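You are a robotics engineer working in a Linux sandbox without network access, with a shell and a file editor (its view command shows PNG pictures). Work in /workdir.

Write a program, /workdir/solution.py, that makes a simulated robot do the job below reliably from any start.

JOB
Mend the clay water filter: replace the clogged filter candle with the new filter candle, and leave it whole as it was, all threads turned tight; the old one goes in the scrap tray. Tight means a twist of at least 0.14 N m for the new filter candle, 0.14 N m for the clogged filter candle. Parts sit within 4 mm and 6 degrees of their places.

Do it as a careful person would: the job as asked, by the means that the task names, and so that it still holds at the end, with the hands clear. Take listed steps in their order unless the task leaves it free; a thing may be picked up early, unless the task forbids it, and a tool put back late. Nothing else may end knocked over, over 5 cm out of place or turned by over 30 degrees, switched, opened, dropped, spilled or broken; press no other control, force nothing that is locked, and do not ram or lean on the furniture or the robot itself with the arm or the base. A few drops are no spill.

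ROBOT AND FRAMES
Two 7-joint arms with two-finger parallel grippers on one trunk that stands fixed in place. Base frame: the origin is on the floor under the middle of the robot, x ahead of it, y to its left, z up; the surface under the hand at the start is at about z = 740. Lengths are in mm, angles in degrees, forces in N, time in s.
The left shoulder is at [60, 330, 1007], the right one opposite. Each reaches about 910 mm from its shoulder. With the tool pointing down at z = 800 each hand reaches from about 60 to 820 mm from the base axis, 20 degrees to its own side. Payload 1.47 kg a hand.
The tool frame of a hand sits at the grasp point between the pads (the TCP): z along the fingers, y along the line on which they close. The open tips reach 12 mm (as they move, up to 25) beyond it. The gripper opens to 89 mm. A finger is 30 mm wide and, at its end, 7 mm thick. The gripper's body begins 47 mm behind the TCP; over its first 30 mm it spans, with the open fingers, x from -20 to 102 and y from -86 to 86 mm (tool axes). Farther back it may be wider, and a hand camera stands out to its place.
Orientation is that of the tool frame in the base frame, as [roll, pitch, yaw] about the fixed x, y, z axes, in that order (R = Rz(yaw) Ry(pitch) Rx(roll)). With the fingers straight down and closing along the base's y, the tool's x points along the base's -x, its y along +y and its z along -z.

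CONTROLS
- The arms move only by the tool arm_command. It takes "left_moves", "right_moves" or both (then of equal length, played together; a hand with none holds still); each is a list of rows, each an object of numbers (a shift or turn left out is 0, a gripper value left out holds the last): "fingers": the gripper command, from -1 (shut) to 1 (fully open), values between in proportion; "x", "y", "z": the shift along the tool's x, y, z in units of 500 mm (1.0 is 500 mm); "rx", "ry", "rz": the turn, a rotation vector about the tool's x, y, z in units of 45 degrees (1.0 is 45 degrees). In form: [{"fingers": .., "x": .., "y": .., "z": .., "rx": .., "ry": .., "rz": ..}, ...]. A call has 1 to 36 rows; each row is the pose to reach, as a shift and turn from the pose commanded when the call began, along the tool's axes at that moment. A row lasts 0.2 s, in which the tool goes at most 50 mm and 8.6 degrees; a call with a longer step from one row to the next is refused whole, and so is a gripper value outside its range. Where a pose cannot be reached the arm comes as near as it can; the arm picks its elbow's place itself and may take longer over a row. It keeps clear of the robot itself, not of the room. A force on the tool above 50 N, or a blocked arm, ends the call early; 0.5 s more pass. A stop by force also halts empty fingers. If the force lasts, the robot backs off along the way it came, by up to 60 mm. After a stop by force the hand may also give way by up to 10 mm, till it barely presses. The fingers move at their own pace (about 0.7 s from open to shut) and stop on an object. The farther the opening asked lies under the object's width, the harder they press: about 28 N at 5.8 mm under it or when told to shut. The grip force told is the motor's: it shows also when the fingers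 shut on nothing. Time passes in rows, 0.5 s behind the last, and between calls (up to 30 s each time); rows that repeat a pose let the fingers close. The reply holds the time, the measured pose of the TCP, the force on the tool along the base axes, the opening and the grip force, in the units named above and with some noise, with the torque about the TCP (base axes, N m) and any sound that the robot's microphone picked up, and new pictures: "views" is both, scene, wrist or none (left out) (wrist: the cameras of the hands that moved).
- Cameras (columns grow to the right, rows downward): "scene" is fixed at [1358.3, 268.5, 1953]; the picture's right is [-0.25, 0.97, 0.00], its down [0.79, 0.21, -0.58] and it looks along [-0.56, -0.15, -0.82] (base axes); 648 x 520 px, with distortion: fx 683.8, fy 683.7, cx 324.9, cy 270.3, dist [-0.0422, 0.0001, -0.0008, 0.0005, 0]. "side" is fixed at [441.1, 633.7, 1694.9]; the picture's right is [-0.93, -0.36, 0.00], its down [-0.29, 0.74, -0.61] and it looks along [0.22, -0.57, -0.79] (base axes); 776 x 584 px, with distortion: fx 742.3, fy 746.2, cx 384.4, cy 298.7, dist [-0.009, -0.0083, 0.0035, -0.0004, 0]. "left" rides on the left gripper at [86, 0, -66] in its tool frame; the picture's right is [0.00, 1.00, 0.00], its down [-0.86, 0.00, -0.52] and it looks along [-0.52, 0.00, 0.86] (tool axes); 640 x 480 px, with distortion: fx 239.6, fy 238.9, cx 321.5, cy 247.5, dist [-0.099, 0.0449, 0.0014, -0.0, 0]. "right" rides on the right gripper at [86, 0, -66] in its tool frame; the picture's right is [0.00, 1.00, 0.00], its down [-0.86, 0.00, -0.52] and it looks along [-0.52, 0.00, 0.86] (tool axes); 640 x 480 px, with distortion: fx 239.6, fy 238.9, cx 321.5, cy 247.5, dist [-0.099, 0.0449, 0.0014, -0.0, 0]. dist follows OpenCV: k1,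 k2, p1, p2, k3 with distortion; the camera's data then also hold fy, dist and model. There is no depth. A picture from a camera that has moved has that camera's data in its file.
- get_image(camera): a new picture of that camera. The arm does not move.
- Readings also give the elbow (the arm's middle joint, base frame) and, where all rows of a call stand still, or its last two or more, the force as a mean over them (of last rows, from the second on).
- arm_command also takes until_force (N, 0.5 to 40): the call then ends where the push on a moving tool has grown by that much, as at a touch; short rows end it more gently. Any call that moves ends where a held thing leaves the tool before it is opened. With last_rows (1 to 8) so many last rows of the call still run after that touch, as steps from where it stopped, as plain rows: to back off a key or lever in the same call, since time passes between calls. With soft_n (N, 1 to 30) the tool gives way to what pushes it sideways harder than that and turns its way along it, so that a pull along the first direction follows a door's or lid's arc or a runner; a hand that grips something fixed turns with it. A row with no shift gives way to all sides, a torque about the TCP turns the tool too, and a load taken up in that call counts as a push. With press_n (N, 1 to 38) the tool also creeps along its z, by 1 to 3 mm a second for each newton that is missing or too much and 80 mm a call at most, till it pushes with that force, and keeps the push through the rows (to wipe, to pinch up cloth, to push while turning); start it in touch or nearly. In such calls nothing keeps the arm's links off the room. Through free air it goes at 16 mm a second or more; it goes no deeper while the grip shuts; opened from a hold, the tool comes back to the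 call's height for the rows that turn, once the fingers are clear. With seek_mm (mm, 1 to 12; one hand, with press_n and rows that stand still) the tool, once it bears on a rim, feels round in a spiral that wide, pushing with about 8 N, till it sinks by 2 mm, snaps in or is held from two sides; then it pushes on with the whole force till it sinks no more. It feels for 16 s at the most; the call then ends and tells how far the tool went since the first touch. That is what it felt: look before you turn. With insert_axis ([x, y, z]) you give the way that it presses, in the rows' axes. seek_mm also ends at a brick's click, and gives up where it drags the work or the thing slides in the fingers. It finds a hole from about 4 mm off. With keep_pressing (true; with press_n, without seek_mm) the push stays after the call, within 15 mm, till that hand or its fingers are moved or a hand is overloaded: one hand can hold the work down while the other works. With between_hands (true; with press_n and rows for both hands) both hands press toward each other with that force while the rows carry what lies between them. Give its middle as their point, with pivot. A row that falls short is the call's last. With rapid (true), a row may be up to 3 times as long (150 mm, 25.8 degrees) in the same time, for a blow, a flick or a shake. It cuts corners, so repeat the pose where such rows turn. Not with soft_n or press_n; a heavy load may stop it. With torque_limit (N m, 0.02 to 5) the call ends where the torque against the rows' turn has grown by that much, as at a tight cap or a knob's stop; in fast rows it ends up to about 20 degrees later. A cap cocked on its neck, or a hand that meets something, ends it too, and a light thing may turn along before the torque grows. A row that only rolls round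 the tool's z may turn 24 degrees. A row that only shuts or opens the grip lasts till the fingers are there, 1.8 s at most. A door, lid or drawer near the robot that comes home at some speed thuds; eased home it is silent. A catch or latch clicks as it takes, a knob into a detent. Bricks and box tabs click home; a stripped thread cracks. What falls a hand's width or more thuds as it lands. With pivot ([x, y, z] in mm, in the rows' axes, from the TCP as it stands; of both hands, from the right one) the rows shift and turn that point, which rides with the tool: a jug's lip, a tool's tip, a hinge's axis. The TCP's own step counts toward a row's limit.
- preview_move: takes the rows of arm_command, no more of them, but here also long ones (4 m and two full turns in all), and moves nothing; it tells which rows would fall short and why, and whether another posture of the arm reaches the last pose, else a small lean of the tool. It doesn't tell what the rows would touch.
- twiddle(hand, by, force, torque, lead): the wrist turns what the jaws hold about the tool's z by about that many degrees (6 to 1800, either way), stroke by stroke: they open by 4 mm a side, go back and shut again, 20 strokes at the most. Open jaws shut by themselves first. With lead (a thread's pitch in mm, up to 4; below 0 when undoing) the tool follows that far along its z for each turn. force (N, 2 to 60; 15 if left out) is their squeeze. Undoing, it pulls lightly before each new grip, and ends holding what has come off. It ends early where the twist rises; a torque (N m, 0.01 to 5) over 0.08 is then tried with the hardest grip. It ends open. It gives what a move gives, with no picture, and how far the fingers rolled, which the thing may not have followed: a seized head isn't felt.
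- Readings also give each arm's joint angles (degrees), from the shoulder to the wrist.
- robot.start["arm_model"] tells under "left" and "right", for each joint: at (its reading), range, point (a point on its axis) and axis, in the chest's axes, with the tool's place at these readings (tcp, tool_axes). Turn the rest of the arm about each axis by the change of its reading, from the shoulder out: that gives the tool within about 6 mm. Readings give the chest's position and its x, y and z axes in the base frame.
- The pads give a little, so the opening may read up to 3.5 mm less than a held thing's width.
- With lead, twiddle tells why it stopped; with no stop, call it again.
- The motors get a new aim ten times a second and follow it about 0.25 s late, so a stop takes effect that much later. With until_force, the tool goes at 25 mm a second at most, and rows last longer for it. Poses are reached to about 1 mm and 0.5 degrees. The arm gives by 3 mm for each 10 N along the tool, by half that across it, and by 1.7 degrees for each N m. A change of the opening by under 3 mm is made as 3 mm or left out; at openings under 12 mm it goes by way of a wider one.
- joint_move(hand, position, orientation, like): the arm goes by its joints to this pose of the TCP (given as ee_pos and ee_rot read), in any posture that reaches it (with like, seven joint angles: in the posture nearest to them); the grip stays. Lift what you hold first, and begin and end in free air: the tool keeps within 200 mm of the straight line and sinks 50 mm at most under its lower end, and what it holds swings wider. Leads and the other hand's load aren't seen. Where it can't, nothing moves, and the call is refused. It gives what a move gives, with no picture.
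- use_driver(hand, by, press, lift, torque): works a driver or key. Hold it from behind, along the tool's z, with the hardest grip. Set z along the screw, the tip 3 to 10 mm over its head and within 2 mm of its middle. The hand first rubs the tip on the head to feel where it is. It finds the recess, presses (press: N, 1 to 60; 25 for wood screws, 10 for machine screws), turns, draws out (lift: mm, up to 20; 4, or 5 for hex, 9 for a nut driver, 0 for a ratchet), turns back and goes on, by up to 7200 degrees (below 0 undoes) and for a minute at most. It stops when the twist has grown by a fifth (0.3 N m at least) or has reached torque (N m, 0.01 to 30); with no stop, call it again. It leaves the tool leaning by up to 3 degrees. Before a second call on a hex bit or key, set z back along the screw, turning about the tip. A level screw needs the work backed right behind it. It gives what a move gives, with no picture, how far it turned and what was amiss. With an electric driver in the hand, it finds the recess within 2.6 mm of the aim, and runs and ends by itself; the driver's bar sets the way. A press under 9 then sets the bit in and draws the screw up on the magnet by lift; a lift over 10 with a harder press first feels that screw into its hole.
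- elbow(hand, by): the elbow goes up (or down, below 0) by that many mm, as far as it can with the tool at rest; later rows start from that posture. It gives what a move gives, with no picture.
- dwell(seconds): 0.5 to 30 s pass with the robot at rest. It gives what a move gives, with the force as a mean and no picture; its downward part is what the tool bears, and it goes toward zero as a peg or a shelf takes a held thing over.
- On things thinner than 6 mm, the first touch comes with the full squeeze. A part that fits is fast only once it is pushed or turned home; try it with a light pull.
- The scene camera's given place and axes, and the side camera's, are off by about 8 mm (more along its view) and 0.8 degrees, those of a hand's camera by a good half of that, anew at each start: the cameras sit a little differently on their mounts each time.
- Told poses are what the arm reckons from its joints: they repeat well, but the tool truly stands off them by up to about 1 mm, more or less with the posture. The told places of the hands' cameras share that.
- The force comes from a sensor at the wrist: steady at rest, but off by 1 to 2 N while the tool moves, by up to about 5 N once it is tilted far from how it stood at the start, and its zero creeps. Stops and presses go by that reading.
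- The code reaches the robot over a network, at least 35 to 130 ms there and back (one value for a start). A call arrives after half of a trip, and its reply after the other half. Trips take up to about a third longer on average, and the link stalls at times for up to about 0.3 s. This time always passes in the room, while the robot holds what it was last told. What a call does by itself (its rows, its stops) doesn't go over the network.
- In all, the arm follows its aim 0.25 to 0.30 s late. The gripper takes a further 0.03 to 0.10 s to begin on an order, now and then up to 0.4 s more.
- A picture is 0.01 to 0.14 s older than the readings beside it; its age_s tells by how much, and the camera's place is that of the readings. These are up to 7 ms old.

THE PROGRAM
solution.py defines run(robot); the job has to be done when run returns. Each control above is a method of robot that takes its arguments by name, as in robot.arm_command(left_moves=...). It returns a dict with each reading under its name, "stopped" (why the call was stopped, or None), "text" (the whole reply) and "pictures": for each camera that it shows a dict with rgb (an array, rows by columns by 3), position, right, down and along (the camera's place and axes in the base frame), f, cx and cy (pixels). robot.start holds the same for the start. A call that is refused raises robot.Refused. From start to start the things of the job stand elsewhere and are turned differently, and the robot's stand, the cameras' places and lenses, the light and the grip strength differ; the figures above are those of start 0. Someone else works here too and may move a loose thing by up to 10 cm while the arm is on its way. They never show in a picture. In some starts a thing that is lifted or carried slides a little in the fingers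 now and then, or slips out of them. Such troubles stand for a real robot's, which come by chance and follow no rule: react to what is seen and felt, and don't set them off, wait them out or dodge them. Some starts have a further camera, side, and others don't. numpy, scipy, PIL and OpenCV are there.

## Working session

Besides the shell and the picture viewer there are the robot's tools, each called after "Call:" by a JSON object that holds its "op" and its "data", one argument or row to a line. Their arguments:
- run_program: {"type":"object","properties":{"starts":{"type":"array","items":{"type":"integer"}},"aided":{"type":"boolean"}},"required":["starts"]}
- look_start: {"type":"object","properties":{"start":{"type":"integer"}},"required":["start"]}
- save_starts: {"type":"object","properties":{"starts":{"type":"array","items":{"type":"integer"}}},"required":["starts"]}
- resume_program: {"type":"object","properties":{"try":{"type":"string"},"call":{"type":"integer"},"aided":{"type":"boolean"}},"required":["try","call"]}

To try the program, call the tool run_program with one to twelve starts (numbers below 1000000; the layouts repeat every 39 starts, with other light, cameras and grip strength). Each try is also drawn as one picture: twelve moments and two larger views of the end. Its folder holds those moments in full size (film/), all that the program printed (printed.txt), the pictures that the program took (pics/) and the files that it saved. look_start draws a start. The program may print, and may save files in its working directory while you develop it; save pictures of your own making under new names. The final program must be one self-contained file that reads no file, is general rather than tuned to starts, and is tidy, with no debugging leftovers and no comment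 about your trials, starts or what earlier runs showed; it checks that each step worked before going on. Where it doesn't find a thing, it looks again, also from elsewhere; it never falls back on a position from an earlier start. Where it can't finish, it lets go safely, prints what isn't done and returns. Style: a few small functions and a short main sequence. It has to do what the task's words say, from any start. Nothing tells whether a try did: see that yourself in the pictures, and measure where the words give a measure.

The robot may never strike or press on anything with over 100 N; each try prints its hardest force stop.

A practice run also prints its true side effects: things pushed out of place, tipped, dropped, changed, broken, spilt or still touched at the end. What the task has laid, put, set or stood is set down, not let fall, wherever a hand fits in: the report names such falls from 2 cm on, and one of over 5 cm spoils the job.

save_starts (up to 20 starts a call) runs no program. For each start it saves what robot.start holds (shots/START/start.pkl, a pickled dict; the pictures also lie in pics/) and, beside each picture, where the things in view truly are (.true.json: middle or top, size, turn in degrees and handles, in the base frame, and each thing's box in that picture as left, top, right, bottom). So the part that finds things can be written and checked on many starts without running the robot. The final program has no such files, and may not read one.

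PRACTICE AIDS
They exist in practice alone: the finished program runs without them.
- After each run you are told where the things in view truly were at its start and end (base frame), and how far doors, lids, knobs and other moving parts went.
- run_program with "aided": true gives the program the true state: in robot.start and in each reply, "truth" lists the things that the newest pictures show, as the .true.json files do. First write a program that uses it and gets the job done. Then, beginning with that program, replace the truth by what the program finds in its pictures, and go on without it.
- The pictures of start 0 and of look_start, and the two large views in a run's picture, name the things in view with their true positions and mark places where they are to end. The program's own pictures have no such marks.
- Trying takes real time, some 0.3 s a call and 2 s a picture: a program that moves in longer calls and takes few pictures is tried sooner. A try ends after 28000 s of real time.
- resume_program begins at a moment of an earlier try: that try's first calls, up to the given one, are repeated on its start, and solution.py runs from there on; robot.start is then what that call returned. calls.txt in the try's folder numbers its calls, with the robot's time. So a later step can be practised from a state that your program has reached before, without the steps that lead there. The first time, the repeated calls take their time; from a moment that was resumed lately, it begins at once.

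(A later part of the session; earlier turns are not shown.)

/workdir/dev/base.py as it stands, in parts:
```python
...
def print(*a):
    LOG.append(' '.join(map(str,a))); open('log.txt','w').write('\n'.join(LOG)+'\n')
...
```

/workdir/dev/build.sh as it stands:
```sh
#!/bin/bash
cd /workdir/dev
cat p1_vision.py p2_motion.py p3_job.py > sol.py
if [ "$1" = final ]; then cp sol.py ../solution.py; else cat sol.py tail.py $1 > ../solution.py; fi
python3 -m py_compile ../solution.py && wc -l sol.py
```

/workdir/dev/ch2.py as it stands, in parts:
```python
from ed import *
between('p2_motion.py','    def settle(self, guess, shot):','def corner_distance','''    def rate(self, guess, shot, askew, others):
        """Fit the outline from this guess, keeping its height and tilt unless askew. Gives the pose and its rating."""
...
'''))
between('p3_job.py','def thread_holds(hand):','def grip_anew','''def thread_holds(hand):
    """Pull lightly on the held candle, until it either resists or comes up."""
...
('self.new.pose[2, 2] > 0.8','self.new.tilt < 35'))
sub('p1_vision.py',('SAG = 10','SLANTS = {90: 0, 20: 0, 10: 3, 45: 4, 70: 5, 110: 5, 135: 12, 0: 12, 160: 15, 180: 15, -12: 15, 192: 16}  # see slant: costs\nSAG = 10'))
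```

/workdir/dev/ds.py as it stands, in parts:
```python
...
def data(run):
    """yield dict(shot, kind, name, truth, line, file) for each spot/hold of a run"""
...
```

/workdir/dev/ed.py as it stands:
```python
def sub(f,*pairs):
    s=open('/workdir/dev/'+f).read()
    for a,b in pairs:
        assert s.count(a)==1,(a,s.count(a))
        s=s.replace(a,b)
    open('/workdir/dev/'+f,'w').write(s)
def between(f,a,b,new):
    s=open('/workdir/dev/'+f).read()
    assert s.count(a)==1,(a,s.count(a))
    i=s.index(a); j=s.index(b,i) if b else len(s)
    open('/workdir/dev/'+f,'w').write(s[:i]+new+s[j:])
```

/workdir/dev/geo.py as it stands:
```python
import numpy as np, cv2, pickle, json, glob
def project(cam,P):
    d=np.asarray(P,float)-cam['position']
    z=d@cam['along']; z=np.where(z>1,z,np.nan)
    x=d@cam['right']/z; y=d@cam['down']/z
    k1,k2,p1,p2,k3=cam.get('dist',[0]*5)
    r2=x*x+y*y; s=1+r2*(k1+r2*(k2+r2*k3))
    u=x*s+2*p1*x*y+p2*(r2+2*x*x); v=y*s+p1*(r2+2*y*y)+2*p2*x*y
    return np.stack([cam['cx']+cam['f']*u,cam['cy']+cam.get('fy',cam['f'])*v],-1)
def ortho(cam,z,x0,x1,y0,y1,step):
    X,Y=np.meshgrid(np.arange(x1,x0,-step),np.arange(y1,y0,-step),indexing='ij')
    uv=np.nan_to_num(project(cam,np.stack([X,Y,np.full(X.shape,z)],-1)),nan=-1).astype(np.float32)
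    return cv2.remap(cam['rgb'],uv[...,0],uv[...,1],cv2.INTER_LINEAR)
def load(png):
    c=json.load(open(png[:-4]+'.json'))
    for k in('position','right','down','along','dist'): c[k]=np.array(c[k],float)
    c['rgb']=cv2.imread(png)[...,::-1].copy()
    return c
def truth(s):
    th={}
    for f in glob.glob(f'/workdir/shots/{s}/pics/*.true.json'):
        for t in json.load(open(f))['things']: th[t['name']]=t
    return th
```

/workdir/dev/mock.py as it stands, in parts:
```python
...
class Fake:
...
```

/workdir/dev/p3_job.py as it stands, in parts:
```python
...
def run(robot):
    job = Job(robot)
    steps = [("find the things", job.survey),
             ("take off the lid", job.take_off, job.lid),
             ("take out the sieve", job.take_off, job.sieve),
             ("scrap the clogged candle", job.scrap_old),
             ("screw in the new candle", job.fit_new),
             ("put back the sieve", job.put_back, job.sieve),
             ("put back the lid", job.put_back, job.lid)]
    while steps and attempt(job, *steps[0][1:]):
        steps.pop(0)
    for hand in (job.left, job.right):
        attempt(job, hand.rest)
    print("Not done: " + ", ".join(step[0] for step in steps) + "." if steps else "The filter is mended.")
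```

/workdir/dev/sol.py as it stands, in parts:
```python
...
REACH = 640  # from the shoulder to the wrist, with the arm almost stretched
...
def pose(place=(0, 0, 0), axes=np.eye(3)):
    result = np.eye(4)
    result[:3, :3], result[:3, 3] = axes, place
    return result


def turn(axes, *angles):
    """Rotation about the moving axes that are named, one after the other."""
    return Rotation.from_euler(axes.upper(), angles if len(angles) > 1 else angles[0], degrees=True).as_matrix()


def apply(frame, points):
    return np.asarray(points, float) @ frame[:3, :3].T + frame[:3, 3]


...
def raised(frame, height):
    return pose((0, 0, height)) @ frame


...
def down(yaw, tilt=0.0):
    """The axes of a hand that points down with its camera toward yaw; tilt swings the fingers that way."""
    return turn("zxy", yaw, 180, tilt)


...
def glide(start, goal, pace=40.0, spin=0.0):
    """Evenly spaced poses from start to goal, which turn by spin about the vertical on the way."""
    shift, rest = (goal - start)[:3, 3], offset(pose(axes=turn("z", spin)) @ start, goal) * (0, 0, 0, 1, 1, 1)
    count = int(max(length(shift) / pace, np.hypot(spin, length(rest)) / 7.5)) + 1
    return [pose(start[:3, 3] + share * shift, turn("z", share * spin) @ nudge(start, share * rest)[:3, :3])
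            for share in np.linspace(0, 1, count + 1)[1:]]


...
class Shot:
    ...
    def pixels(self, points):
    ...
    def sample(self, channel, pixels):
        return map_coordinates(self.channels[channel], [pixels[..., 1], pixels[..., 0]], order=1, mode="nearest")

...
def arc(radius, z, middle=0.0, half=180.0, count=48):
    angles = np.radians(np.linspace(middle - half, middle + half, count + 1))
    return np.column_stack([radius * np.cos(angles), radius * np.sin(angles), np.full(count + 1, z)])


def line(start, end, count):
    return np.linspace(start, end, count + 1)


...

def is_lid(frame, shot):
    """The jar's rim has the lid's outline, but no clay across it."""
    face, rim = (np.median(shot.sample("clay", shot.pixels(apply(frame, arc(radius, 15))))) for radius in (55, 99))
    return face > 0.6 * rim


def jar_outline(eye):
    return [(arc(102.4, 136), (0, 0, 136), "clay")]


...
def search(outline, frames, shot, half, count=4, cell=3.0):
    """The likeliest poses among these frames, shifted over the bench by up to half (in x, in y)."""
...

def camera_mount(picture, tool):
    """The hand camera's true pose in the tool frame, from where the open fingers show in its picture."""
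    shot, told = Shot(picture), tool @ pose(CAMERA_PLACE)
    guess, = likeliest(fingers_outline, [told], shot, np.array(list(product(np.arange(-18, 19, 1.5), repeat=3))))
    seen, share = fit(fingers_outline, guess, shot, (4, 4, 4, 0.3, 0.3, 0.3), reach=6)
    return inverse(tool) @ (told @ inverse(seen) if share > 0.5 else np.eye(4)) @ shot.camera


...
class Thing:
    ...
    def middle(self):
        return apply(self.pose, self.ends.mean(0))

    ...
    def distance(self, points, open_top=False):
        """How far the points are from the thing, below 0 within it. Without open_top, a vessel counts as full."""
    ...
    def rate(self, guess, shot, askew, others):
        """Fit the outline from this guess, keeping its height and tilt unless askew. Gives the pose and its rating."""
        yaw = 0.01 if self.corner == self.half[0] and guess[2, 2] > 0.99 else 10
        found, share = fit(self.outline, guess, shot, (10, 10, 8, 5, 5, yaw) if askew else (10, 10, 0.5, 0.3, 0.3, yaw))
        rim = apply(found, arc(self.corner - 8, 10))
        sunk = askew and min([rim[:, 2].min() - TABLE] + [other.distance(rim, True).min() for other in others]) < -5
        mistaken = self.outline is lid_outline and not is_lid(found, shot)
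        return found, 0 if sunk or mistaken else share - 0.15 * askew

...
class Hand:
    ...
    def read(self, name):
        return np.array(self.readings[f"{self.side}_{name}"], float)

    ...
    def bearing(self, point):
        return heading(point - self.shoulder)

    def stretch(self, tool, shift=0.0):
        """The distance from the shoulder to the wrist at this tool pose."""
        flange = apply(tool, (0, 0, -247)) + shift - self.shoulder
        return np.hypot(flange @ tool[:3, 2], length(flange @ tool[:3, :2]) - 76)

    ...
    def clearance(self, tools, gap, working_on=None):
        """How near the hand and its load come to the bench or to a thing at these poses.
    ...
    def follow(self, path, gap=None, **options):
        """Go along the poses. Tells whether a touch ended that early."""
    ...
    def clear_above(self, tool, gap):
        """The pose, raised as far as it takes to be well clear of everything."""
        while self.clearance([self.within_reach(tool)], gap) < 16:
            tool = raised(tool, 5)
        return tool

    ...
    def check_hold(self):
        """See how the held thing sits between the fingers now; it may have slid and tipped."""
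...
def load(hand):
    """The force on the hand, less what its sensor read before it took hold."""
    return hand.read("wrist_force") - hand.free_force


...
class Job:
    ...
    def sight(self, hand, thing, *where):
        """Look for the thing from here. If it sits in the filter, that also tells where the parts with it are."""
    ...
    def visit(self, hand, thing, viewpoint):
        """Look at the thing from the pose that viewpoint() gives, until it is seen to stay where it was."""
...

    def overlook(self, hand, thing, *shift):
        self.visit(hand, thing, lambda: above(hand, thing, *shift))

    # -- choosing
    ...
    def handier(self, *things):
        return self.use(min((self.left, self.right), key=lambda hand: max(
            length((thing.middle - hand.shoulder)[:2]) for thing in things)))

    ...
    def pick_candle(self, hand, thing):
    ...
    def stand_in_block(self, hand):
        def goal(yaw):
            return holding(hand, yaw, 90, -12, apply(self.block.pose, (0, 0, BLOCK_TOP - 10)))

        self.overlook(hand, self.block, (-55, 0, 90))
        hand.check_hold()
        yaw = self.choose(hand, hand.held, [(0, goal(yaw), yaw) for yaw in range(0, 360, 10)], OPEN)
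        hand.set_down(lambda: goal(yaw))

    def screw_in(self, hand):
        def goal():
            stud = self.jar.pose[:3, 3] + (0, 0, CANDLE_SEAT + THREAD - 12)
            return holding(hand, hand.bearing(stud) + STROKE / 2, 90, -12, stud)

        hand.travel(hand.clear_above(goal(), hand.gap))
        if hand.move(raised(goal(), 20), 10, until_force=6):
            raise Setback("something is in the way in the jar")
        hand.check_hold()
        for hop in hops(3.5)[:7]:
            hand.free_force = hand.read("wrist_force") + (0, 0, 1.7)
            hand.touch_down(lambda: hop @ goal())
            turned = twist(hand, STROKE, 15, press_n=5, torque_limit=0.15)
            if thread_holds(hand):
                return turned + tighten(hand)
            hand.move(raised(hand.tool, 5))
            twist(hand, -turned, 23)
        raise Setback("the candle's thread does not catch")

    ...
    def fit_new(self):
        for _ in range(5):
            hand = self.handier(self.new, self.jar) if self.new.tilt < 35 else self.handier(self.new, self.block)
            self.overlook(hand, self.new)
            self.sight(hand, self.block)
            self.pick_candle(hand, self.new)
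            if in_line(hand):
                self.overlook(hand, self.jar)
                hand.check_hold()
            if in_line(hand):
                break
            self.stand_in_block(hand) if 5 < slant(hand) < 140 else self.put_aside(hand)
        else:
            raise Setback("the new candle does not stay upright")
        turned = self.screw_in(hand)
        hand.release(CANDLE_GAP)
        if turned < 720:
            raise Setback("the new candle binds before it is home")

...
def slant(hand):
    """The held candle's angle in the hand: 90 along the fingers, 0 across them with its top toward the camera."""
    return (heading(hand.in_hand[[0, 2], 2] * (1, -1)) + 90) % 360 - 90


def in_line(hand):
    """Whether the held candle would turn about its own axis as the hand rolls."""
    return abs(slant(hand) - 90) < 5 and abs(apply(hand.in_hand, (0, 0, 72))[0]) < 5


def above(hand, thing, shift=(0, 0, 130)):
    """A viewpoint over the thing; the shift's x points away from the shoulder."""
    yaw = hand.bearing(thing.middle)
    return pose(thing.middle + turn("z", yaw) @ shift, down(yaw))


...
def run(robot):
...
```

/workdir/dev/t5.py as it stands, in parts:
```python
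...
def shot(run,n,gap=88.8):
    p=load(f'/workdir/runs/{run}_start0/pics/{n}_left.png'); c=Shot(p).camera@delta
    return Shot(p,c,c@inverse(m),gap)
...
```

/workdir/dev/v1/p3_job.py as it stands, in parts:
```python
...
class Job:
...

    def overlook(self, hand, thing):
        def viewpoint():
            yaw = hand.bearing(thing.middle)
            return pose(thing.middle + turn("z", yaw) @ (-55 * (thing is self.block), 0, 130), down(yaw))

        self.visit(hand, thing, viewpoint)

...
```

```bash
cd /workdir/dev; ./build.sh; cat tail.py; cat x5.py; cat lg.sh; cat ed.py
```

```text
1081 sol.py


# ================================================================ development logging
import os, time, traceback
_LOG = open("log.txt", "w")
_S = {"truth": {}, "n": 0}
_NAMES = {"jar": "upper filter jar", "filter": "upper filter jar", "lid": "clay lid", "sieve": "filter sieve", "block": "candle block", "tray": "scrap tray",
          "clogged candle": "clogged filter candle", "new candle": "new filter candle"}
_f = lambda v: "[" + " ".join(f"{x:.1f}" for x in np.ravel(v)) + "]"
def _log(*a): print(*a, file=_LOG, flush=True)
def _truth(thing):
    t = _S["truth"].get(_NAMES[thing.name])
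    return f"T{t['centre']} y{t['yaw']} t{t['tilt']}" if t else ""
_CAP, _MAXSET = 620, 4
class _Stop(Exception): pass
class _Proxy:
    def __init__(s, robot): s._r = robot; s.start = robot.start; s.Refused = robot.Refused
    def __getattr__(s, name):
        def call(**kw):
            _S["n"] += 1
            if _S.get("t", 0) > _CAP or _S.get("setbacks", 0) > _MAXSET: raise _Stop()
            try: r = getattr(s._r, name)(**kw)
            except s.Refused as e: _log("REFUSED", name, e); raise
            tr = r.get("truth"); _S["t"] = r.get("time_s", _S.get("t", 0))
            if tr is not None and name == "get_image": _S["truth"] = {t["name"]: t for t in (tr["things"] if isinstance(tr, dict) else tr)}
            k = "left" if "left_moves" in kw or kw.get("camera") == "left" else "right"
            if name == "preview_move": _log(f"#{_S['n']} preview", r["text"][:150].replace("\n", " ")); return r
            if name == "get_image": _log(f"#{_S['n']} image {k}", "" if k + "_ee_pos" in r else "no readings"); return r
            opt = {a: b for a, b in kw.items() if not a.endswith("_moves")}
            extra = [l[:140] for l in r["text"].split("\n") if not l.startswith(("left_", "right_", "time_s", "chest")) and "joints allow" not in l and "so far" not in l and l != r["stopped"]]
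            _log(f"#{_S['n']} [{r['time_s']:.0f}] {k[0]} n{len(kw.get(k + '_moves', []))} {opt or ''} p{_f(r[k + '_ee_pos'])} r{_f(r[k + '_ee_rot'])} F{_f(r[k + '_wrist_force'])} Mz{r[k + '_moment'][2]} g{r[k + '_finger_gap']}"
                 f" q7 {r[k + '_joint angles'][6]:.0f} q{np.round(r[k + '_joint angles'][:6]).astype(int).tolist()}", (r["stopped"] or "")[:110], extra or "")
            return r
        return call
_fit = fit
def fit(*a, **k):
    r = _fit(*a, **k); _S.setdefault("shares", []).append(round(float(r[1]), 2)); return r
_spot = Thing.spot
def _spot2(self, *a, **k):
    _S["shares"] = []; ok = _spot(self, *a, **k)
    _log("   spot", self.name, ok, _S["shares"], "" if self.pose is None else f"{_f(self.middle)} ax{np.round(self.pose[:3, 2], 3).tolist()} yaw {heading(self.pose[:3, 0]):.1f}", _truth(self)); return ok
Thing.spot = _spot2
_hold = Hand.check_hold
def _hold2(self, *a, **k):
    _S["shares"] = []; b = self.in_hand; r = _hold(self, *a, **k)
    _log("   hold", self.held.name, _S["shares"], "change", _f(offset(np.eye(4), self.in_hand @ inverse(b))), _f(self.held.middle), f"tilt {np.degrees(np.arccos(self.held.pose[2, 2])):.1f}", _truth(self.held)); return r
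Hand.check_hold = _hold2
def _wrap(cls, name):
    f = getattr(cls, name) if cls else globals()[name]
    def g(*a, **k):
        _log(">", name, *[x.name for x in a if isinstance(x, Thing)])
        try: r = f(*a, **k)
        except Setback as e:
            if not getattr(e, "seen", 0): e.seen = 1; _S["setbacks"] = _S.get("setbacks", 0) + 1; _log("! SETBACK", name, e)
            raise
        if isinstance(r, (float, bool, np.bool_, tuple, int)): _log("<", name, r)
        return r
    setattr(cls, name, g) if cls else globals().__setitem__(name, g)
for _n in "survey look_around take_off put_back scrap_old fit_new pick_candle lay_candle stand_in_block screw_in let_go put_aside".split(): _wrap(Job, _n)
for _n in "take touch_down".split(): _wrap(Hand, _n)
for _n in "unscrew tighten thread_holds".split(): _wrap(None, _n)
_init = Hand.__init__
def _init2(self, *a):
    _init(self, *a); _log("MOUNT", self.side[0], *np.round(self.mount.ravel(), 5), *np.round(self.tool.ravel(), 5))
Hand.__init__ = _init2
_run = run
def run(robot):
    try: _run(_Proxy(robot))
    except _Stop: _log("CAPPED"); print("CAPPED")
    except Exception: _log(traceback.format_exc()); print(traceback.format_exc()[-900:])


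# practice-only: where does a dropped candle end up
_CAP, _MAXSET = 1100, 9
def _run(robot):
    job = Job(robot); job.survey(); rng = np.random.default_rng(); out = []
    hand = job.right
    def where():
        r = robot.get_image(camera="scene"); t = _S["truth"].get("new filter candle")
        if not t: robot.get_image(camera="right"); t = _S["truth"].get("new filter candle")
        return t
    try:
        for trial in range(8):
            kind = rng.choice(list("ABBCDE"))
            for _ in range(6):
                try:
                    job.overlook(hand, job.new); job.sight(hand, job.block); job.pick_candle(hand, job.new)
                    if in_line(hand) or (kind == "E" and slant(hand) < 30): break
                    job.stand_in_block(hand) if 5 < slant(hand) < 140 else job.put_aside(hand)
                except Setback: job.let_go()
            else: break
            J, B = job.jar.pose[:3, 3], job.block.pose[:3, 3]
            porch = J + (30, -165, 0)
            place = {"A": B + (2, 1, 125), "B": porch + (0, 0, 150), "C": porch + (0, -30, 25), "D": B + (J - B) * 0.3 + (0, 0, 150), "E": porch + (0, -30, 170)}[kind]
            if kind == "E" and slant(hand) < 30: goal = holding(hand, hand.bearing(place), 0, 37, place)
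            else: kind = kind.replace("E", "B"); goal = holding(hand, hand.bearing(place), 90, -12, place)
            hand.travel(goal)
            start = job.new.middle; v = hand.tool[:3, :3].T @ ((14, 0, 0) if kind == "C" else (0, 0, 12))
            moves = hand.rows([(*(v * k), 0, 0, 0) for k in (1, 2, 3, 4)]); moves["right_moves"][0]["fingers"] = 56 / OPEN * 2 - 1
            hand.held = None; hand.readings.update(robot.arm_command(**moves))
            hand.move(raised(hand.tool, 1000 - hand.tool[2, 3])); r = robot._r.dwell(seconds=6); t = where()
            if not t or t["centre"][2] < 700: out.append(f"{kind}:LOST"); break
            d = np.array(t["centre"]) - start; out.append(f"{kind}:{d[0]:.0f},{d[1]:.0f}" + ("" if t["centre"][2] == 766 else f"z{t['centre'][2]:.0f}"))
            job.new.pose = pose(t["centre"]) @ pose((0, 0, -37))
    finally: print(*out)
#!/bin/bash
# lg.sh run_start pattern nth before after
n=$(grep -n "$2" /workdir/runs/$1/log.txt | sed -n "${3:-1}p" | cut -d: -f1)
sed -n "$((n-${4:-5}>0?n-${4:-5}:1)),$((n+${5:-5}))p" /workdir/runs/$1/log.txt | grep -v " image " | sed -E "s/ q\[.*\] / /; s/stopped in row ([0-9]+).*/STOP\1/; s/\{'until_force': ([0-9.]+)\}/uf/; s/ Mz[-0-9.]+//; s/, /,/g" | cut -c1-${W:-175}
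def sub(f,*pairs):
    s=open('/workdir/dev/'+f).read()
    for a,b in pairs:
        assert s.count(a)==1,(a,s.count(a))
        s=s.replace(a,b)
    open('/workdir/dev/'+f,'w').write(s)
def between(f,a,b,new):
    s=open('/workdir/dev/'+f).read()
    assert s.count(a)==1,(a,s.count(a))
    i=s.index(a); j=s.index(b,i) if b else len(s)
    open('/workdir/dev/'+f,'w').write(s[:i]+new+s[j:])
```

View /workdir/start0/pics/000_scene.png

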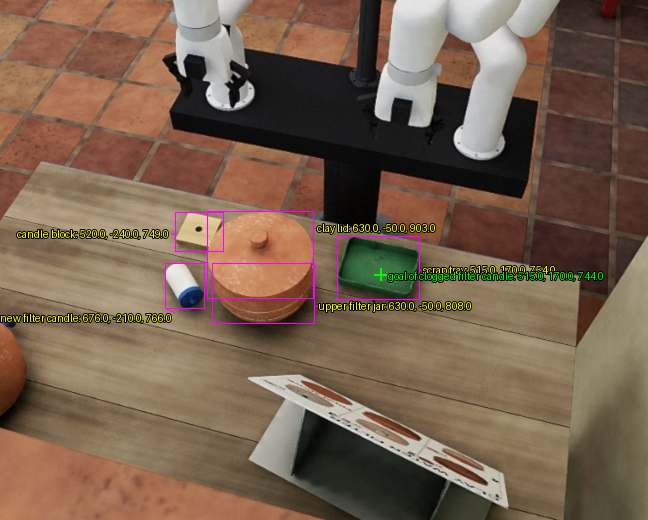

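View /workdir/start0/pics/000_side.png

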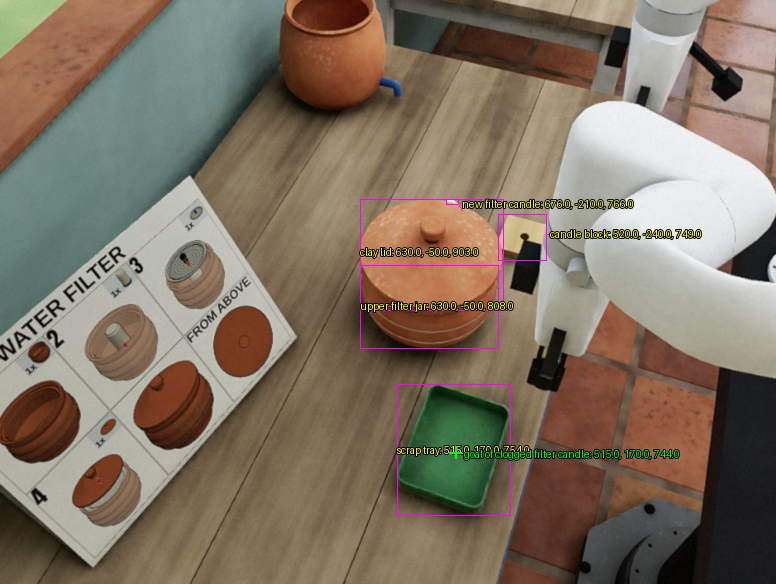

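```bash
cd /workdir/runs; for d in 015_* 016_* 017_*; do python3 - "$d" <<'E'
import sys,re
d=sys.argv[1]; L=open(d+'/log.txt').read().split('\n')
def last(name,upto):
    r=None
    for l in L[:upto]:
        m=re.search(r'spot '+name+r' True \[.*?\] \[(.*?)\]',l)
        if m: r=[round(float(x)) for x in m.group(1).split()][:2]
    return r
i=[k for k,l in enumerate(L) if l.startswith('> screw_in')]
if i:
    h=[l for l in L[i[0]:] if re.match(r'#\d+ \[',l)][0].split()[2]
    j=[k for k,l in enumerate(L) if l.startswith('> fit_new')][0]
    J=last('jar',i[0]); B=last('block',i[0]); N=last('new candle',j)
    print(d[4:].replace('start',''),h,J,[B[0]-J[0],B[1]-J[1]],[N[0]-J[0],N[1]-J[1]],end=' | ')
E
done
```

```text
40 r [579, 0] [-108, -190] [-69, -262] | 41 r [629, -49] [-109, -190] [-58, -283] | 42 r [629, -50] [-109, -190] [-182, -67] | 43 r [630, 1] [-100, -212] [-124, -323] | 44 r [579, 1] [-109, -190] [-137, -307] | 45 r [631, 0] [-110, -189] [6, -255] | 46 l [580, 50] [-110, -190] [-119, -307] | 47 r [579, -50] [-108, -190] [8, -179] | 48 r [581, 48] [-7, -236] [-80, -320] | 49 r [580, 0] [26, -223] [-81, -240] | 50 l [580, 52] [-141, -180] [-55, -293] | 51 r [579, 0] [-108, -190] [-25, -271] | 52 r [579, 0] [-31, -212] [-66, -282] | 53 l [630, 50] [-109, -191] [-123, -288] | 54 r [580, 1] [-109, -190] [-185, -131] | 55 r [580, 0] [-109, -190] [-26, -248] | 56 r [581, 1] [-109, -190] [-59, -293] | 57 r [579, -99] [-107, -190] [3, -221] | 58 l [581, 50] [-109, -188] [-127, -284] | 61 r [681, -50] [-77, -166] [36, -229] | 62 r [580, 0] [-109, -190] [17, -216] | 63 r [579, 0] [-110, -190] [-9, -167] | 53 l [630, 51] [-109, -192] [-123, -289] | 59 r [679, -49] [-108, -189] [-2, -179] | 60 r [630, -99] [-109, -190] [2, -169] | 64 r [630, -50] [-109, -190] [2, -188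] | 65 r [582, -1] [-13, -194] [-121, -265] | 66 r [630, -50] [-109, -190] [36, -201] | 67 l [630, 102] [-108, -192] [-82, -258] | 68 l [581, 49] [-110, -191] [-159, -82] | 69 r [580, 1] [-114, -191] [-180, -245] | 70 r [580, 1] [-109, -190] [5, -224] | 72 r [680, -50] [-109, -189] [32, -204] | 
```

```bash
cd /workdir/runs; for d in 015_* 016_* 017_*; do grep -B1 "SETBACK.*slipped" $d/log.txt | grep -v "^--" | sed -E "s/ q\[.*\] / /; s/ q7 [-0-9]+//; s/ Mz[-0-9.]+//" | cut -c1-260 | sed "s/^/$d /"; done; cat 017_start71/calls.txt | sed -n '60,75p' | cut -c1-200
```

```text
016_start60 #13 [24] l n19  p[641.6 3.2 993.2] r[-179.8 -12.2 -36.9] F[0.2 0.2 -0.7] g0.0 stopped in row 4 (left hand): the held thing left the tool; the commanded pose is now the measured one 
016_start60 ! SETBACK put_aside the lid slipped out of the fingers
016_start60 #137 [233] r n22  p[585.0 -361.0 879.9] r[179.8 12.8 99.2] F[-0.4 0.4 0.2] g2.4 stopped in row 13 (right hand): the held thing left the tool; the commanded pose is now the measured one 
016_start60 ! SETBACK stand_in_block the new candle slipped out of the fingers
016_start61 #185 [350] l n21  p[704.3 484.5 974.2] r[-179.6 -16.3 -31.3] F[0.4 0.1 0.0] g0.0 stopped in row 5 (left hand): the held thing left the tool; the commanded pose is now the measured one 
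016_start61 ! SETBACK put_back the lid slipped out of the fingers
016_start61 #198 [371] l n20  p[704.1 483.2 976.2] r[-179.8 -15.6 -31.8] F[0.1 0.2 -0.7] g0.0 stopped in row 4 (left hand): the held thing left the tool; the commanded pose is now the measured one 
016_start61 ! SETBACK put_back the lid slipped out of the fingers
017_start69 #108 [193] r n20  p[472.7 -193.0 878.9] r[178.6 -67.8 119.8] F[-0.6 0.2 -1.9] g0.0 stopped in row 18 (right hand): the held thing left the tool; the commanded pose is now the measured one 
017_start69 ! SETBACK stand_in_block the new candle slipped out of the fingers
017_start71 #29 [54] l n23  p[670.2 156.1 947.6] r[180.0 -0.4 -26.4] F[-0.6 0.6 0.3] g0.0 stopped in row 10 (left hand): the held thing left the tool; the commanded pose is now the measured one 
017_start71 ! SETBACK put_aside the sieve slipped out of the fingers
017_start71 #140 [246] l n22  p[520.7 -139.1 974.0] r[-180.0 -0.1 -45.3] F[-0.7 0.6 1.0] g0.0 stopped in row 4 (left hand): the held thing left the tool; the commanded pose is now the measured one 
017_start71 ! SETBACK fit_new the new candle slipped out of the fingers
60 108.2 s arm_command
61 109.2 s arm_command
62 110.2 s arm_command
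63 111.3 s arm_command
64 112.3 s arm_command
65 113.3 s arm_command
66 115.2 s arm_command
67 118.8 s arm_command
68 120.6 s arm_command
69 121.6 s arm_command
70 125.6 s arm_command
71 126.7 s arm_command
72 127.7 s arm_command
73 129.1 s arm_command
74 132.8 s arm_command
75 134.5 s arm_command
```

```bash
cd /workdir/dev; cat ds.py; cat t40.py; ls ../runs | cut -d_ -f1 | uniq -c | tr '\n' ' '; ls ../runs/017_start71; ls ../runs/017_start71/pics | head -8; grep -n "spot new candle" ../runs/017_start71/log.txt | cut -c1-200
```

```text
from sol import *
from geo import load
import glob,pickle,re,sys,os
np.set_printoptions(precision=2,suppress=True,linewidth=170)
def data(run):
    """yield dict(shot, kind, name, truth, line, file) for each spot/hold of a run"""
    L=open(run+'/log.txt').read().split('\n')
    pics=sorted(f for f in glob.glob(run+'/pics/*.png') if not f.split('/')[-1].startswith('000'))
    pics.sort(key=lambda f:int(f.split('/')[-1].split('_')[0]))
    mounts={};last={}
    for l in L:
        m=re.match(r'MOUNT (\w) (.*)',l)
        if m:
            v=np.array(m[2].split(),float); mounts[m[1]]=v[:16].reshape(4,4); last[m[1]]=v[16:].reshape(4,4),88.7
    if not mounts:
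        s=int(run.split('start')[-1]); d=pickle.load(open(f'/workdir/shots/{s}/start.pkl','rb'))
        for side in('left','right'):
            T=pose(d[side+'_ee_pos'],turn('zyx',*d[side+'_ee_rot'][::-1])); mounts[side[0]]=camera_mount(d['pictures'][side],T); last[side[0]]=T,88.7
    k=0;cur=None
    for l in L:
        m=re.match(r'#\d+ \[\d+\] (\w) .*?p\[(.*?)\] r\[(.*?)\].* g([\d.]+)',l)
        if m:
            p=np.array(m[2].split(),float); r=np.array(m[3].split(),float); last[m[1]]=pose(p,turn('zyx',*r[::-1])),float(m[4])
        m=re.match(r'#(\d+) image (\w)',l)
        if m:
            cur=(pics[k],m[2],*last[m[2]],int(m[1])) if k<len(pics) else None; k+=1
        m=re.match(r'\s+(spot|hold) (.*?) (True|False|\[)',l)
        if m and cur:
            t=re.search(r'T\[(.*?)\] y(\S+) t(\S+)',l)
            f,side,T,g,n=cur
            yield dict(file=f,n=n,kind=m[1],name=m[2],line=l,tool=T,gap=g,shot=(lambda f=f,T=T,side=side,g=g:Shot(load(f),T@mounts[side],T,g)),
                       truth=np.array(t[1].split(','),float) if t else None,yaw=float(t[2]) if t else None,tilt=float(t[3]) if t else None)
def draw(shot,outline,frame,img=None,col=(0,255,0),z=2,marks=True):
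    import cv2
    if img is None: img=cv2.resize(shot.picture['rgb'][...,::-1],None,fx=z,fy=z,interpolation=cv2.INTER_CUBIC)
    for chain,inner,ch in outline(apply(inverse(frame),shot.camera[:3,3])):
        P=apply(frame,chain); px=(shot.pixels(P)+0.5)*z-0.5
        for p,s in zip(px,shot.shows(P)): cv2.circle(img,tuple(np.round(p).astype(int)),1,col if s else (0,0,255),-1)
    return img
from ds import *
from multiprocessing import Pool
def V(sh,k):
    rgb=np.asarray(sh.picture['rgb'],np.float32); R,G,B=np.moveaxis(rgb,2,0)
    if k=='lin': return (G-B-0.9*abs(R-1.42*G))/35
    if k=='lin2': return (G-1.2*B-0.9*abs(R-1.45*G))/35
    if k=='lin3': return (G-1.4*B-0.8*abs(R-1.45*G))/35
    if k=='old': return sh.channels['ochre0']
    if k=='mix': return sh.channels['ochre0']*np.minimum(R/70,1)
KS=('old','mix','lin','lin2','lin3')
def one(run):
    out=[]
    for d in data(run):
        if d['name']!='clogged candle': continue
        if d['kind']=='hold':
            if float(re.search(r'tilt (\S+)',d['line'])[1])>3: continue
            c=np.array(re.search(r'\] \[(.*?)\] tilt',d['line'])[1].split(),float); g=pose(c-(0,0,37)); sl=(4,4,4,2,2,.01); tag='hold'
        else:
            if 'False' in d['line']: continue
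            c=np.array(re.search(r'\] \[(.*?)\] ax',d['line'])[1].split(),float); ax=np.array(eval(re.search(r'ax(\[.*?\])',d['line'])[1]))
            z=d['truth'][2] if d['truth'] is not None else 809 if ax[2]>.9 else 770
            if ax[2]>.9 and z==809: g=pose((c[0],c[1],772)); sl=(10,10,.5,.3,.3,.01); tag='thread'
            elif z in(766,770,798) and abs(ax[2])<.3:
                if d['truth'] is not None: c=d['truth']
                g=pose((c[0],c[1],z+.2),turn('zy',heading(ax),91.4))@pose((0,0,-37)); sl=(10,10,.5,.3,.3,10); tag={766:'bench',770:'tray',798:'jar'}[z]
            else: continue
        sh=d['shot'](); sh.channels['ochre0']=sh.channels['ochre']
        for k in KS:
            sh.channels['ochre']=V(sh,k)
            f,s=fit(old_candle_outline,g,sh,sl); f2,s2=fit(old_candle_outline,f,sh,(10,10,8,5,5,sl[5]))
            out.append(((tag,k),(s,s2,apply(f2,(0,0,37))[2]-apply(g,(0,0,37))[2],length(apply(f,(0,0,37))[:2]-d['truth'][:2]) if d['truth'] is not None else np.nan)))
    return out
runs=sorted(glob.glob('../runs/01[23456]_start*'))
with Pool(2) as p: R=[x for r in p.map(one,runs) for x in r]
for k in sorted({k for k,_ in R}):
    v=np.array([r for kk,r in R if kk==k]); print(k,len(v),np.nanmean(v,0),np.sort(v[:,0])[:4],v[:,2].std().round(1))
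      1 003       1 004       1 005       1 006       1 007       4 008       4 009      12 010      12 011       8 012      12 013      12 014      12 015      12 016      12 017      12 018 calls.txt
film
film.png
log.txt
pics
printed.txt
solution.py
000_left.json
000_left.png
000_right.json
000_right.png
000_scene.json
000_scene.png
000_side.json
000_side.png
9:   spot new candle True [0.87, 0.88, 0.4, 0.35] [673.3 -140.6 766.2] ax[0.678, 0.734, -0.024] yaw -132.7 
167:   spot new candle True [0.91, 0.99] [670.5 -139.0 766.3] ax[0.745, 0.667, -0.024] yaw -138.1 
173:   spot new candle True [0.9, 0.9] [670.5 -139.3 766.1] ax[0.742, 0.67, -0.025] yaw -137.9 
202:   spot new candle True [0.97] [520.3 -138.7 795.0] ax[0.001, -0.001, 1.0] yaw 0.0 
208:   spot new candle True [0.97] [520.7 -138.9 795.2] ax[-0.0, -0.001, 1.0] yaw -0.0 
224:   spot new candle False [0.19, 0.42, 0.41, 0.09, 0.35, 0.14, 0.4, 0.42, 0.23, 0.51, 0.32, 0.37, 0.27] [520.6 -139.0 940.5] ax[0.001, -0.002, 1.0] yaw 0.2 
228:   spot new candle False [0.3, 0.26, 0.34, 0.36, 0.0, 0.37, 0.27, 0.39, 0.32, 0.3, 0.35, 0.38] [520.6 -139.0 940.5] ax[0.001, -0.002, 1.0] yaw 0.2 
231:   spot new candle False [0.34, 0.21, 0.37, 0.3, 0.0, 0.29, 0.39, 0.39, 0.41, 0.38, 0.28, 0.31] [520.6 -139.0 940.5] ax[0.001, -0.002, 1.0] yaw 0.2 
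234:   spot new candle True [0.2, 0.83, 0.41, 0.3] [511.3 269.4 766.2] ax[-0.272, 0.962, -0.024] yaw -74.2 
237:   spot new candle True [0.52, 0.55, 0.52, 0.29, 0.18, 0.39, 0.55, 0.55, 0.24, 0.1, 0.35, 0.27, 0.16, 0.57] [512.3 262.6 766.3] ax[-0.29, 0.957, -0.024] yaw -73.2 
246:   spot new candle True [0.53, 0.65, 0.53, 0.24, 0.27, 0.14, 0.65, 0.65, 0.46, 0.11, 0.18, 0.15, 0.27, 0.24] [511.3 262.9 766.2] ax[-0.256, 0.966, -0.025] yaw -75.2 
255:   spot new candle True [0.55, 0.69, 0.54, 0.28, 0.26, 0.44, 0.69, 0.69, 0.26, 0.29, 0.69, 0.19, 0.23, 0.31] [511.7 262.8 766.3] ax[-0.27, 0.963, -0.024] yaw -74.4 
```

```bash
cd /workdir/dev; cat > t44.py <<'E'
from ds import *
from multiprocessing import Pool
def one(run):
    out=[]
    for d in data(run):
        if 'candle' not in d['name'] or d['kind']!='spot' or 'False' in d['line']: continue
        c=np.array(re.search(r'\] \[(.*?)\] ax',d['line'])[1].split(),float); ax=np.array(eval(re.search(r'ax(\[.*?\])',d['line'])[1]))
        if d['n']<8: continue
        sh=d['shot']()
        P=c+np.outer(np.linspace(-10,35,9),ax); px=sh.pixels(P)
        v=[np.median(sh.sample(k,px)) for k in ('r','b','light','unblue','ochre')]
        out.append((d['name'],v,run[8:],d['n'],c))
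    return out
runs=sorted(glob.glob('../runs/01[234567]_start*'))
with Pool(2) as p: R=[x for r in p.map(one,runs) for x in r]
for k in ('new candle','clogged candle'):
    v=np.array([r[1] for r in R if r[0]==k]); print(k,len(v)); print(np.percentile(v,[0,1,5,50,95,99,100],axis=0).T)
for r in sorted([r for r in R if r[0]=='new candle'],key=lambda r:-r[1][3])[:8]: print(r[0],np.array(r[1]),*r[2:])
for r in sorted([r for r in R if r[0]!='new candle'],key=lambda r:r[1][3])[:5]: print(r[0],np.array(r[1]),*r[2:])
E
python3 t44.py
```

```text
new candle 275
[[-0.04 -0.04 -0.03 -0.    0.03  0.43  0.45]
 [-0.77 -0.74 -0.06 -0.01  0.01  0.02  0.03]
 [ 4.42  4.55  5.26  5.42  5.55  5.56  5.56]
 [-0.09 -0.06 -0.04  0.01  0.1   1.48  1.53]
 [-0.88 -0.84 -0.79 -0.7  -0.55  1.21  1.24]]
clogged candle 164
[[ 0.29  0.3   0.33  0.39  0.43  0.45  0.45]
 [-0.81 -0.79 -0.76 -0.68 -0.6  -0.58 -0.57]
 [ 4.25  4.31  4.37  4.59  4.81  4.86  4.9 ]
 [ 1.09  1.09  1.15  1.33  1.47  1.54  1.57]
 [ 1.02  1.04  1.08  1.17  1.27  1.3   1.32]]
new candle [ 0.45 -0.77  4.42  1.53  1.21] 017_start71 151 [512.3 262.6 766.3]
new candle [ 0.43 -0.76  4.45  1.5   1.24] 017_start71 154 [511.3 262.9 766.2]
new candle [ 0.43 -0.76  4.49  1.48  1.22] 017_start71 157 [511.7 262.8 766.3]
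new candle [ 0.43 -0.73  4.58  1.47  1.14] 017_start71 149 [511.3 269.4 766.2]
new candle [ 0.42 -0.72  4.67  1.42  1.14] 016_start60 162 [508.8 134.7 766.2]
new candle [ 0.4  -0.73  4.69  1.41  1.21] 016_start60 164 [509.3 133.9 770.5]
new candle [ 0.05 -0.09  4.99  0.17 -0.44] 015_start46 96 [ 449.7 -326.7  766.2]
new candle [ 0.06 -0.06  5.47  0.15 -0.46] 016_start63 92 [ 567.7 -163.9  765.8]
clogged candle [ 0.3  -0.57  4.73  1.09  1.12] 013_start17 51 [580.9   0.3 808.8]
clogged candle [ 0.29 -0.58  4.88  1.09  1.14] 014_start37 64 [581.4  49.6 808.8]
clogged candle [ 0.3  -0.58  4.84  1.09  1.14] 014_start37 105 [578.9  51.7 817.4]
clogged candle [ 0.31 -0.6   4.68  1.13  1.17] 014_start30 117 [580.6   0.7 821.6]
clogged candle [ 0.35 -0.6   4.81  1.14  1.19] 017_start72 42 [680.  -49.5 809. ]
```

```bash
cd /workdir/dev; cp sol.py v2_sol.py; python3 - <<'E'
from ed import *
between('p1_vision.py','def is_lid(frame, shot):','def jar_outline','')
sub('p1_vision.py',('''def camera_mount(picture, tool):''','''def mistaken(outline, frame, shot):
    """The jar's rim has the lid's outline, but no clay across it, and the two candles differ only in colour."""
    def colour(channel, points):
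        return np.median(shot.sample(channel, shot.pixels(apply(frame, points))))

    if outline is lid_outline:
        return colour("clay", arc(55, 15)) < 0.6 * colour("clay", arc(99, 15))
    stain = colour("unblue", line((0, 0, 27), (0, 0, 72), 8))
    return outline is candle_outline and stain > 0.5 or outline is old_candle_outline and stain < 0.7


def camera_mount(picture, tool):'''))
sub('p2_motion.py',('''        mistaken = self.outline is lid_outline and not is_lid(found, shot)
        return found, 0 if sunk or mistaken else share - 0.15 * askew''','''        return found, 0 if sunk or mistaken(self.outline, found, shot) else share - 0.15 * askew'''))
sub('p3_job.py',('''        self.overlook(hand, self.block, (-55, 0, 90))
        hand.check_hold()
        yaw =''','''        yaw ='''),
('''    def overlook(self, hand, thing, *shift):
        self.visit(hand, thing, lambda: above(hand, thing, *shift))
''','''    def overlook(self, hand, thing):
        self.visit(hand, thing, lambda: above(hand, thing))
'''),
('''def above(hand, thing, shift=(0, 0, 130)):
    """A viewpoint over the thing; the shift's x points away from the shoulder."""
    yaw = hand.bearing(thing.middle)
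    return pose(thing.middle + turn("z", yaw) @ shift, down(yaw))
''','''def above(hand, thing):
    return pose(thing.middle + (0, 0, 130), down(hand.bearing(thing.middle)))
'''),
('''            hand = self.handier(self.new, self.jar) if self.new.tilt < 35 else self.handier(self.new, self.block)
            self.overlook(hand, self.new)
            self.sight(hand, self.block)
            self.pick_candle(hand, self.new)
            if in_line(hand):
                self.overlook(hand, self.jar)
''','''            hand = self.handier(self.new, self.jar if self.new.tilt < 35 else self.block)
            if self.new.tilt >= 35:
                self.overlook(hand, self.block)
            self.overlook(hand, self.new)
            self.pick_candle(hand, self.new)
            if in_line(hand):
                self.carry_inland(hand)
                self.overlook(hand, self.jar)
'''),
('''    def screw_in(self, hand):
''','''    def carry_inland(self, hand):
        """Carry the load low along the jar, so that it is not raised close to the bench's edge."""
        start = hand.clear_above(hand.tool, hand.gap)
        for shift in np.arange(self.jar.middle[0] + 30 - start[0, 3], 40, -15):
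            way = glide(start, pose((shift, 0, 0)) @ start, 14)
            if hand.stretch(raised(way[-1], 120)) < REACH and hand.clearance(way, hand.gap) > 10:
                return hand.follow([start] + way)

    def screw_in(self, hand):
'''))
E
grep -n "is_lid" *.py | grep -v "^v2_\|^sol"; cat mock.py | head -120
```

```text
ch1.py:26:('''def jar_outline(eye):''','''def is_lid(frame, shot):
ch1.py:76:        return best if self.outline is not lid_outline or is_lid(best[0], shot) else (guess, 0)
ch2.py:8:        mistaken = self.outline is lid_outline and not is_lid(found, shot)
import pickle,time,sys
import sol
from sol import *
from geo import truth
np.set_printoptions(precision=1,suppress=True,linewidth=170)
V=len(sys.argv)>1
class Fake:
    class Refused(Exception): pass
    def __init__(s,n):
        s.start=pickle.load(open(f'/workdir/shots/{n}/start.pkl','rb')); s.r=dict(s.start); s.t=0; s.calls=0; s.pics=0; s.ang=1080; s.j7=0
    def get_image(s,camera): s.pics+=1; return s.r
    def preview_move(s,**k): return {}
    def arm_command(s,**k):
        side='left' if 'left_moves' in k else 'right'; rows=k[side+'_moves']; h=getattr(JOB,side); T0=T=h.tool; r=s.r
        assert 1<=len(rows)<=36,len(rows)
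        s.t+=0.5; s.calls+=1; q=list(r[side+'_joint angles'])
        for row in rows:
            st=np.array([row[a] for a in('x','y','z','rx','ry','rz')])*(500,500,500,45,45,45); N=nudge(T0,st); d=offset(T,N)
            pure=length(d[:5])<1e-6
            assert length(d[:3])<=50 and length(d[3:])<=(24 if pure else 8.6),d
            s.t+=max(0.2,length(d[:3])/25*('until_force' in k)); T=N
            if pure and h.held and 'press_n' in k:
                s.ang+=d[5]
                if 'torque_limit' in k and s.ang>1062: break
            if 'fingers' in row:
                g=(row['fingers']+1)/2*89; s.t+=.7*(len(rows)==1)
                if g<1: g=min((t for t in JOB.things if t.width),key=lambda t:length(apply(t.pose,(0,0,t.heights[1]-10))-T[:3,3])-(t is JOB.new)*5).width
                r[side+'_finger_gap']=g
            rho=heading(T[:3,1])+90-h.bearing(T[:3,3]); q[6]+=h.sign*wrap(rho-h.sign*q[6]); s.j7=max(s.j7,abs(q[6]))
        r[side+'_joint angles']=q; r[side+'_ee_pos']=T[:3,3]; r[side+'_ee_rot']=Rotation.from_matrix(T[:3,:3]).as_euler('xyz',degrees=True)
        r[side+'_moment']=[0,0,0.03+max(s.ang-1052,0)*0.009]; r['stopped']=None
        if V: print(f'{s.t:.0f}',side[0],len(rows),T[:3,3],'yaw',round(heading(T[:3,1])+90),'tilt',round(np.degrees(np.arccos(min(1,-T[2,2])))),'q7',round(q[6]),r[side+'_finger_gap'],h.held and h.held.name,round(h.stretch(T)))
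        return r
init=Job.__init__; sv=Job.survey; spot=Thing.spot; shot=Hand.look; rel=Hand.release
def i2(s,r):
    global JOB; init(s,r); JOB=s
def sv2(s):
    Thing.spot=spot; Hand.look=shot; sv(s); Thing.spot=lambda *a:True; Hand.look=lambda h:h.robot.get_image(h.side)
    j=truth(N)['clay lid']['centre']
    for t in(s.jar,s.lid,s.sieve,s.old): t.pose[:2,3]=j[:2]
def td(h,goal): h.move(goal(),2.5,until_force=3); return 0.
def rel2(h,*a):
    t=h.held; INFO.append(f'{h.side[0]}:{t.name[:3]} y{heading(h.tool[:3,1])+90:.0f} t{np.degrees(np.arccos(min(1,-h.tool[2,2]))):.0f} s{h.stretch(h.tool):.0f}') if t.corner<30 else 0
    rel(h,*a)
    if t is JOB.old: t.pose=pose(t.middle*(1,1,0)+(0,0,770),turn('zy',heading(t.pose[:3,2]),91.4))@pose((0,0,-37))
def th(h):
    h.play([np.zeros(6)]*2)
    if h.robot.ang<=0: h.robot.ang=0; return False
    return True
Job.__init__=i2; Job.survey=sv2; Hand.touch_down=td; Hand.check_hold=lambda h:h.look(); Hand.release=rel2; sol.thread_holds=th
for N in ([int(sys.argv[1])] if V else [n for n in range(39) if n!=37]):
    INFO=[]; f=Fake(N); print(N,end=' '); run(f); print('    ',round(f.t),f.calls,f.pics,'j7',round(f.j7),INFO)
```

```bash
cd /workdir/dev; python3 - <<'E'
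from ed import *
sub('p3_job.py',('return hand.follow([start] + way)','return hand.follow(glide(hand.tool, start) + way)'))
E
./build.sh; python3 mock.py 0 | sed -n '/new candle/p' | head -30; python3 mock.py 2>&1 | grep -v "^    " | tr '\n' ' ' | sed 's/The filter is mended./ok/g'
```

```text
1091 sol.py
159 r 7 [ 660.9 -228.7  795.4] yaw 226 tilt 21 q7 143 49.5 new candle 467
164 r 22 [ 586.7 -237.5  949.9] yaw -10 tilt 27 q7 20 49.5 new candle 385
168 r 20 [ 520.8 -245.3  859.9] yaw 100 tilt 70 q7 -90 49.5 new candle 455
172 r 18 [ 520.8 -245.3  819.9] yaw 100 tilt 70 q7 -90 49.5 new candle 461
189 r 7 [ 520.  -240.7  857.1] yaw 11 tilt 0 q7 0 49.5 new candle 404
192 r 13 [ 660.  -240.7  872.1] yaw 11 tilt 0 q7 -3 49.5 new candle 542
196 r 19 [630. -50. 988.] yaw 26 tilt 0 q7 0 49.5 new candle 604
201 r 22 [630. -50. 988.] yaw 176 tilt 0 q7 -150 49.5 new candle 604
202 r 2 [630. -50. 988.] yaw 176 tilt 0 q7 -150 49.5 new candle 604
207 r 13 [630. -50. 873.] yaw 176 tilt 0 q7 -150 49.5 new candle 570
210 r 10 [630. -50. 853.] yaw 176 tilt 0 q7 -150 49.5 new candle 567
215 r 22 [630. -50. 853.] yaw 236 tilt 0 q7 150 49.5 new candle 567
216 r 2 [630. -50. 853.] yaw 236 tilt 0 q7 150 49.5 new candle 567
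223 r 2 [630. -50. 853.] yaw 176 tilt 0 q7 -150 49.5 new candle 567
230 r 32 [630. -50. 853.] yaw 236 tilt 0 q7 150 49.5 new candle 567
237 r 2 [630. -50. 853.] yaw 176 tilt 0 q7 -150 49.5 new candle 567
244 r 32 [630. -50. 853.] yaw 236 tilt 0 q7 150 49.5 new candle 567
251 r 2 [630. -50. 853.] yaw 176 tilt 0 q7 -150 49.5 new candle 567
255 r 32 [630. -50. 853.] yaw 12 tilt 0 q7 5 49.5 new candle 567
256 r 3 [630. -50. 853.] yaw 9 tilt 0 q7 18 49.5 new candle 567
257 r 3 [630. -50. 853.] yaw 6 tilt 0 q7 21 49.5 new candle 567
258 r 3 [630. -50. 853.] yaw 3 tilt 0 q7 24 49.5 new candle 567
0 ok 1 ok 2 ok 3 ok 4 ok 5 ok 6 ok 7 ok 8 ok 9 ok 10 ok 11 ok 12 ok 13 ok 14 ok 15 ok 16 ok 17 ok 18 ok 19 ok 20 ok 21 ok 22 ok 23 ok 24 ok 25 ok 26 ok 27 ok 28 ok 29 ok 30 ok 31 ok 32 ok 33 ok 34 ok 35 ok 36 ok 38 ok 
```

```bash
cd /workdir/dev; python3 - <<'E'
s=open('mock.py').read()
s=s.replace("            if pure and h.held and 'press_n' in k:","""            if h.held and h.held.corner<30 and 'press_n' not in k:
                m=apply(T@h.in_hand,(0,0,37)); key=h.held.name[0]+('u' if slant(h)>60 else 'l')
                if JOB.jar.distance(m*(1,1,0)+(0,0,800))>-20: RISK.setdefault(key,[]).append((m[2]-766,m[0]-JOB.jar.middle[0]+210))
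            if pure and h.held and 'press_n' in k:""")
s=s[:s.index("for N in ([int")]+'''
import io,contextlib
from multiprocessing import Pool
def one(n):
    global N,INFO,RISK
    N=n; INFO=[]; RISK={}; f=Fake(N)
    with contextlib.redirect_stdout(io.StringIO()) as o: run(f)
    return n,o.getvalue(),f.t,{k:np.array(v) for k,v in RISK.items()}
with Pool(2) as p: R=p.map(one,[n for n in range(39) if n!=37])
print([(r[0],r[1]) for r in R if r[1]!='The filter is mended.\\n'],'time',np.mean([r[2] for r in R]))
for k in ('nl','nu','cu'):
    V=[r[3][k] for r in R if k in r[3]]
    print(k,'rows',np.mean([len(v) for v in V]).round(),'maxh',np.percentile([v[:,0].max() for v in V],[10,50,90]),'minedge',np.percentile([v[:,1].min() for v in V],[10,50,90]),
      'risk',np.mean([(np.clip(v[:,0],0,None)/100*np.exp(-v[:,1]/100)).sum() for v in V]).round(1))
'''
open('mock2.py','w').write(s)
E
python3 mock2.py; cp sol.py sol_new.py; cp v2_sol.py sol.py; python3 mock2.py; cp sol_new.py sol.py; python3 -c "
import pickle; d=pickle.load(open('/workdir/shots/0/start.pkl','rb')); print(d['arm_model']['right']['range'])"
```

```text
[] time 328.30530160221457
nl rows 51.0 maxh [ 97.3 104.7 104.8] minedge [ 44.3  97.8 109.8] risk 10.1
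nu rows 33.0 maxh [187. 187. 187.] minedge [ 94.6  99.8 153.7] risk 5.4
cu rows 56.0 maxh [188. 188. 188.] minedge [83.6 96.4 98.1] risk 16.8
[] time 327.5184594969515
nl rows 65.0 maxh [90.1 96.7 97.5] minedge [23.8 28.9 82.8] risk 17.8
nu rows 26.0 maxh [187. 187. 187.] minedge [ 94.6  99.8 153.7] risk 7.9
cu rows 56.0 maxh [188. 188. 188.] minedge [83.6 96.4 98.1] risk 16.8
[[-175.0, 175.0], [-116.0, 118.0], [-175.0, 175.0], [-3.0, 181.0], [-175.0, 175.0], [-95.0, 178.0], [-175.0, 175.0]]
```

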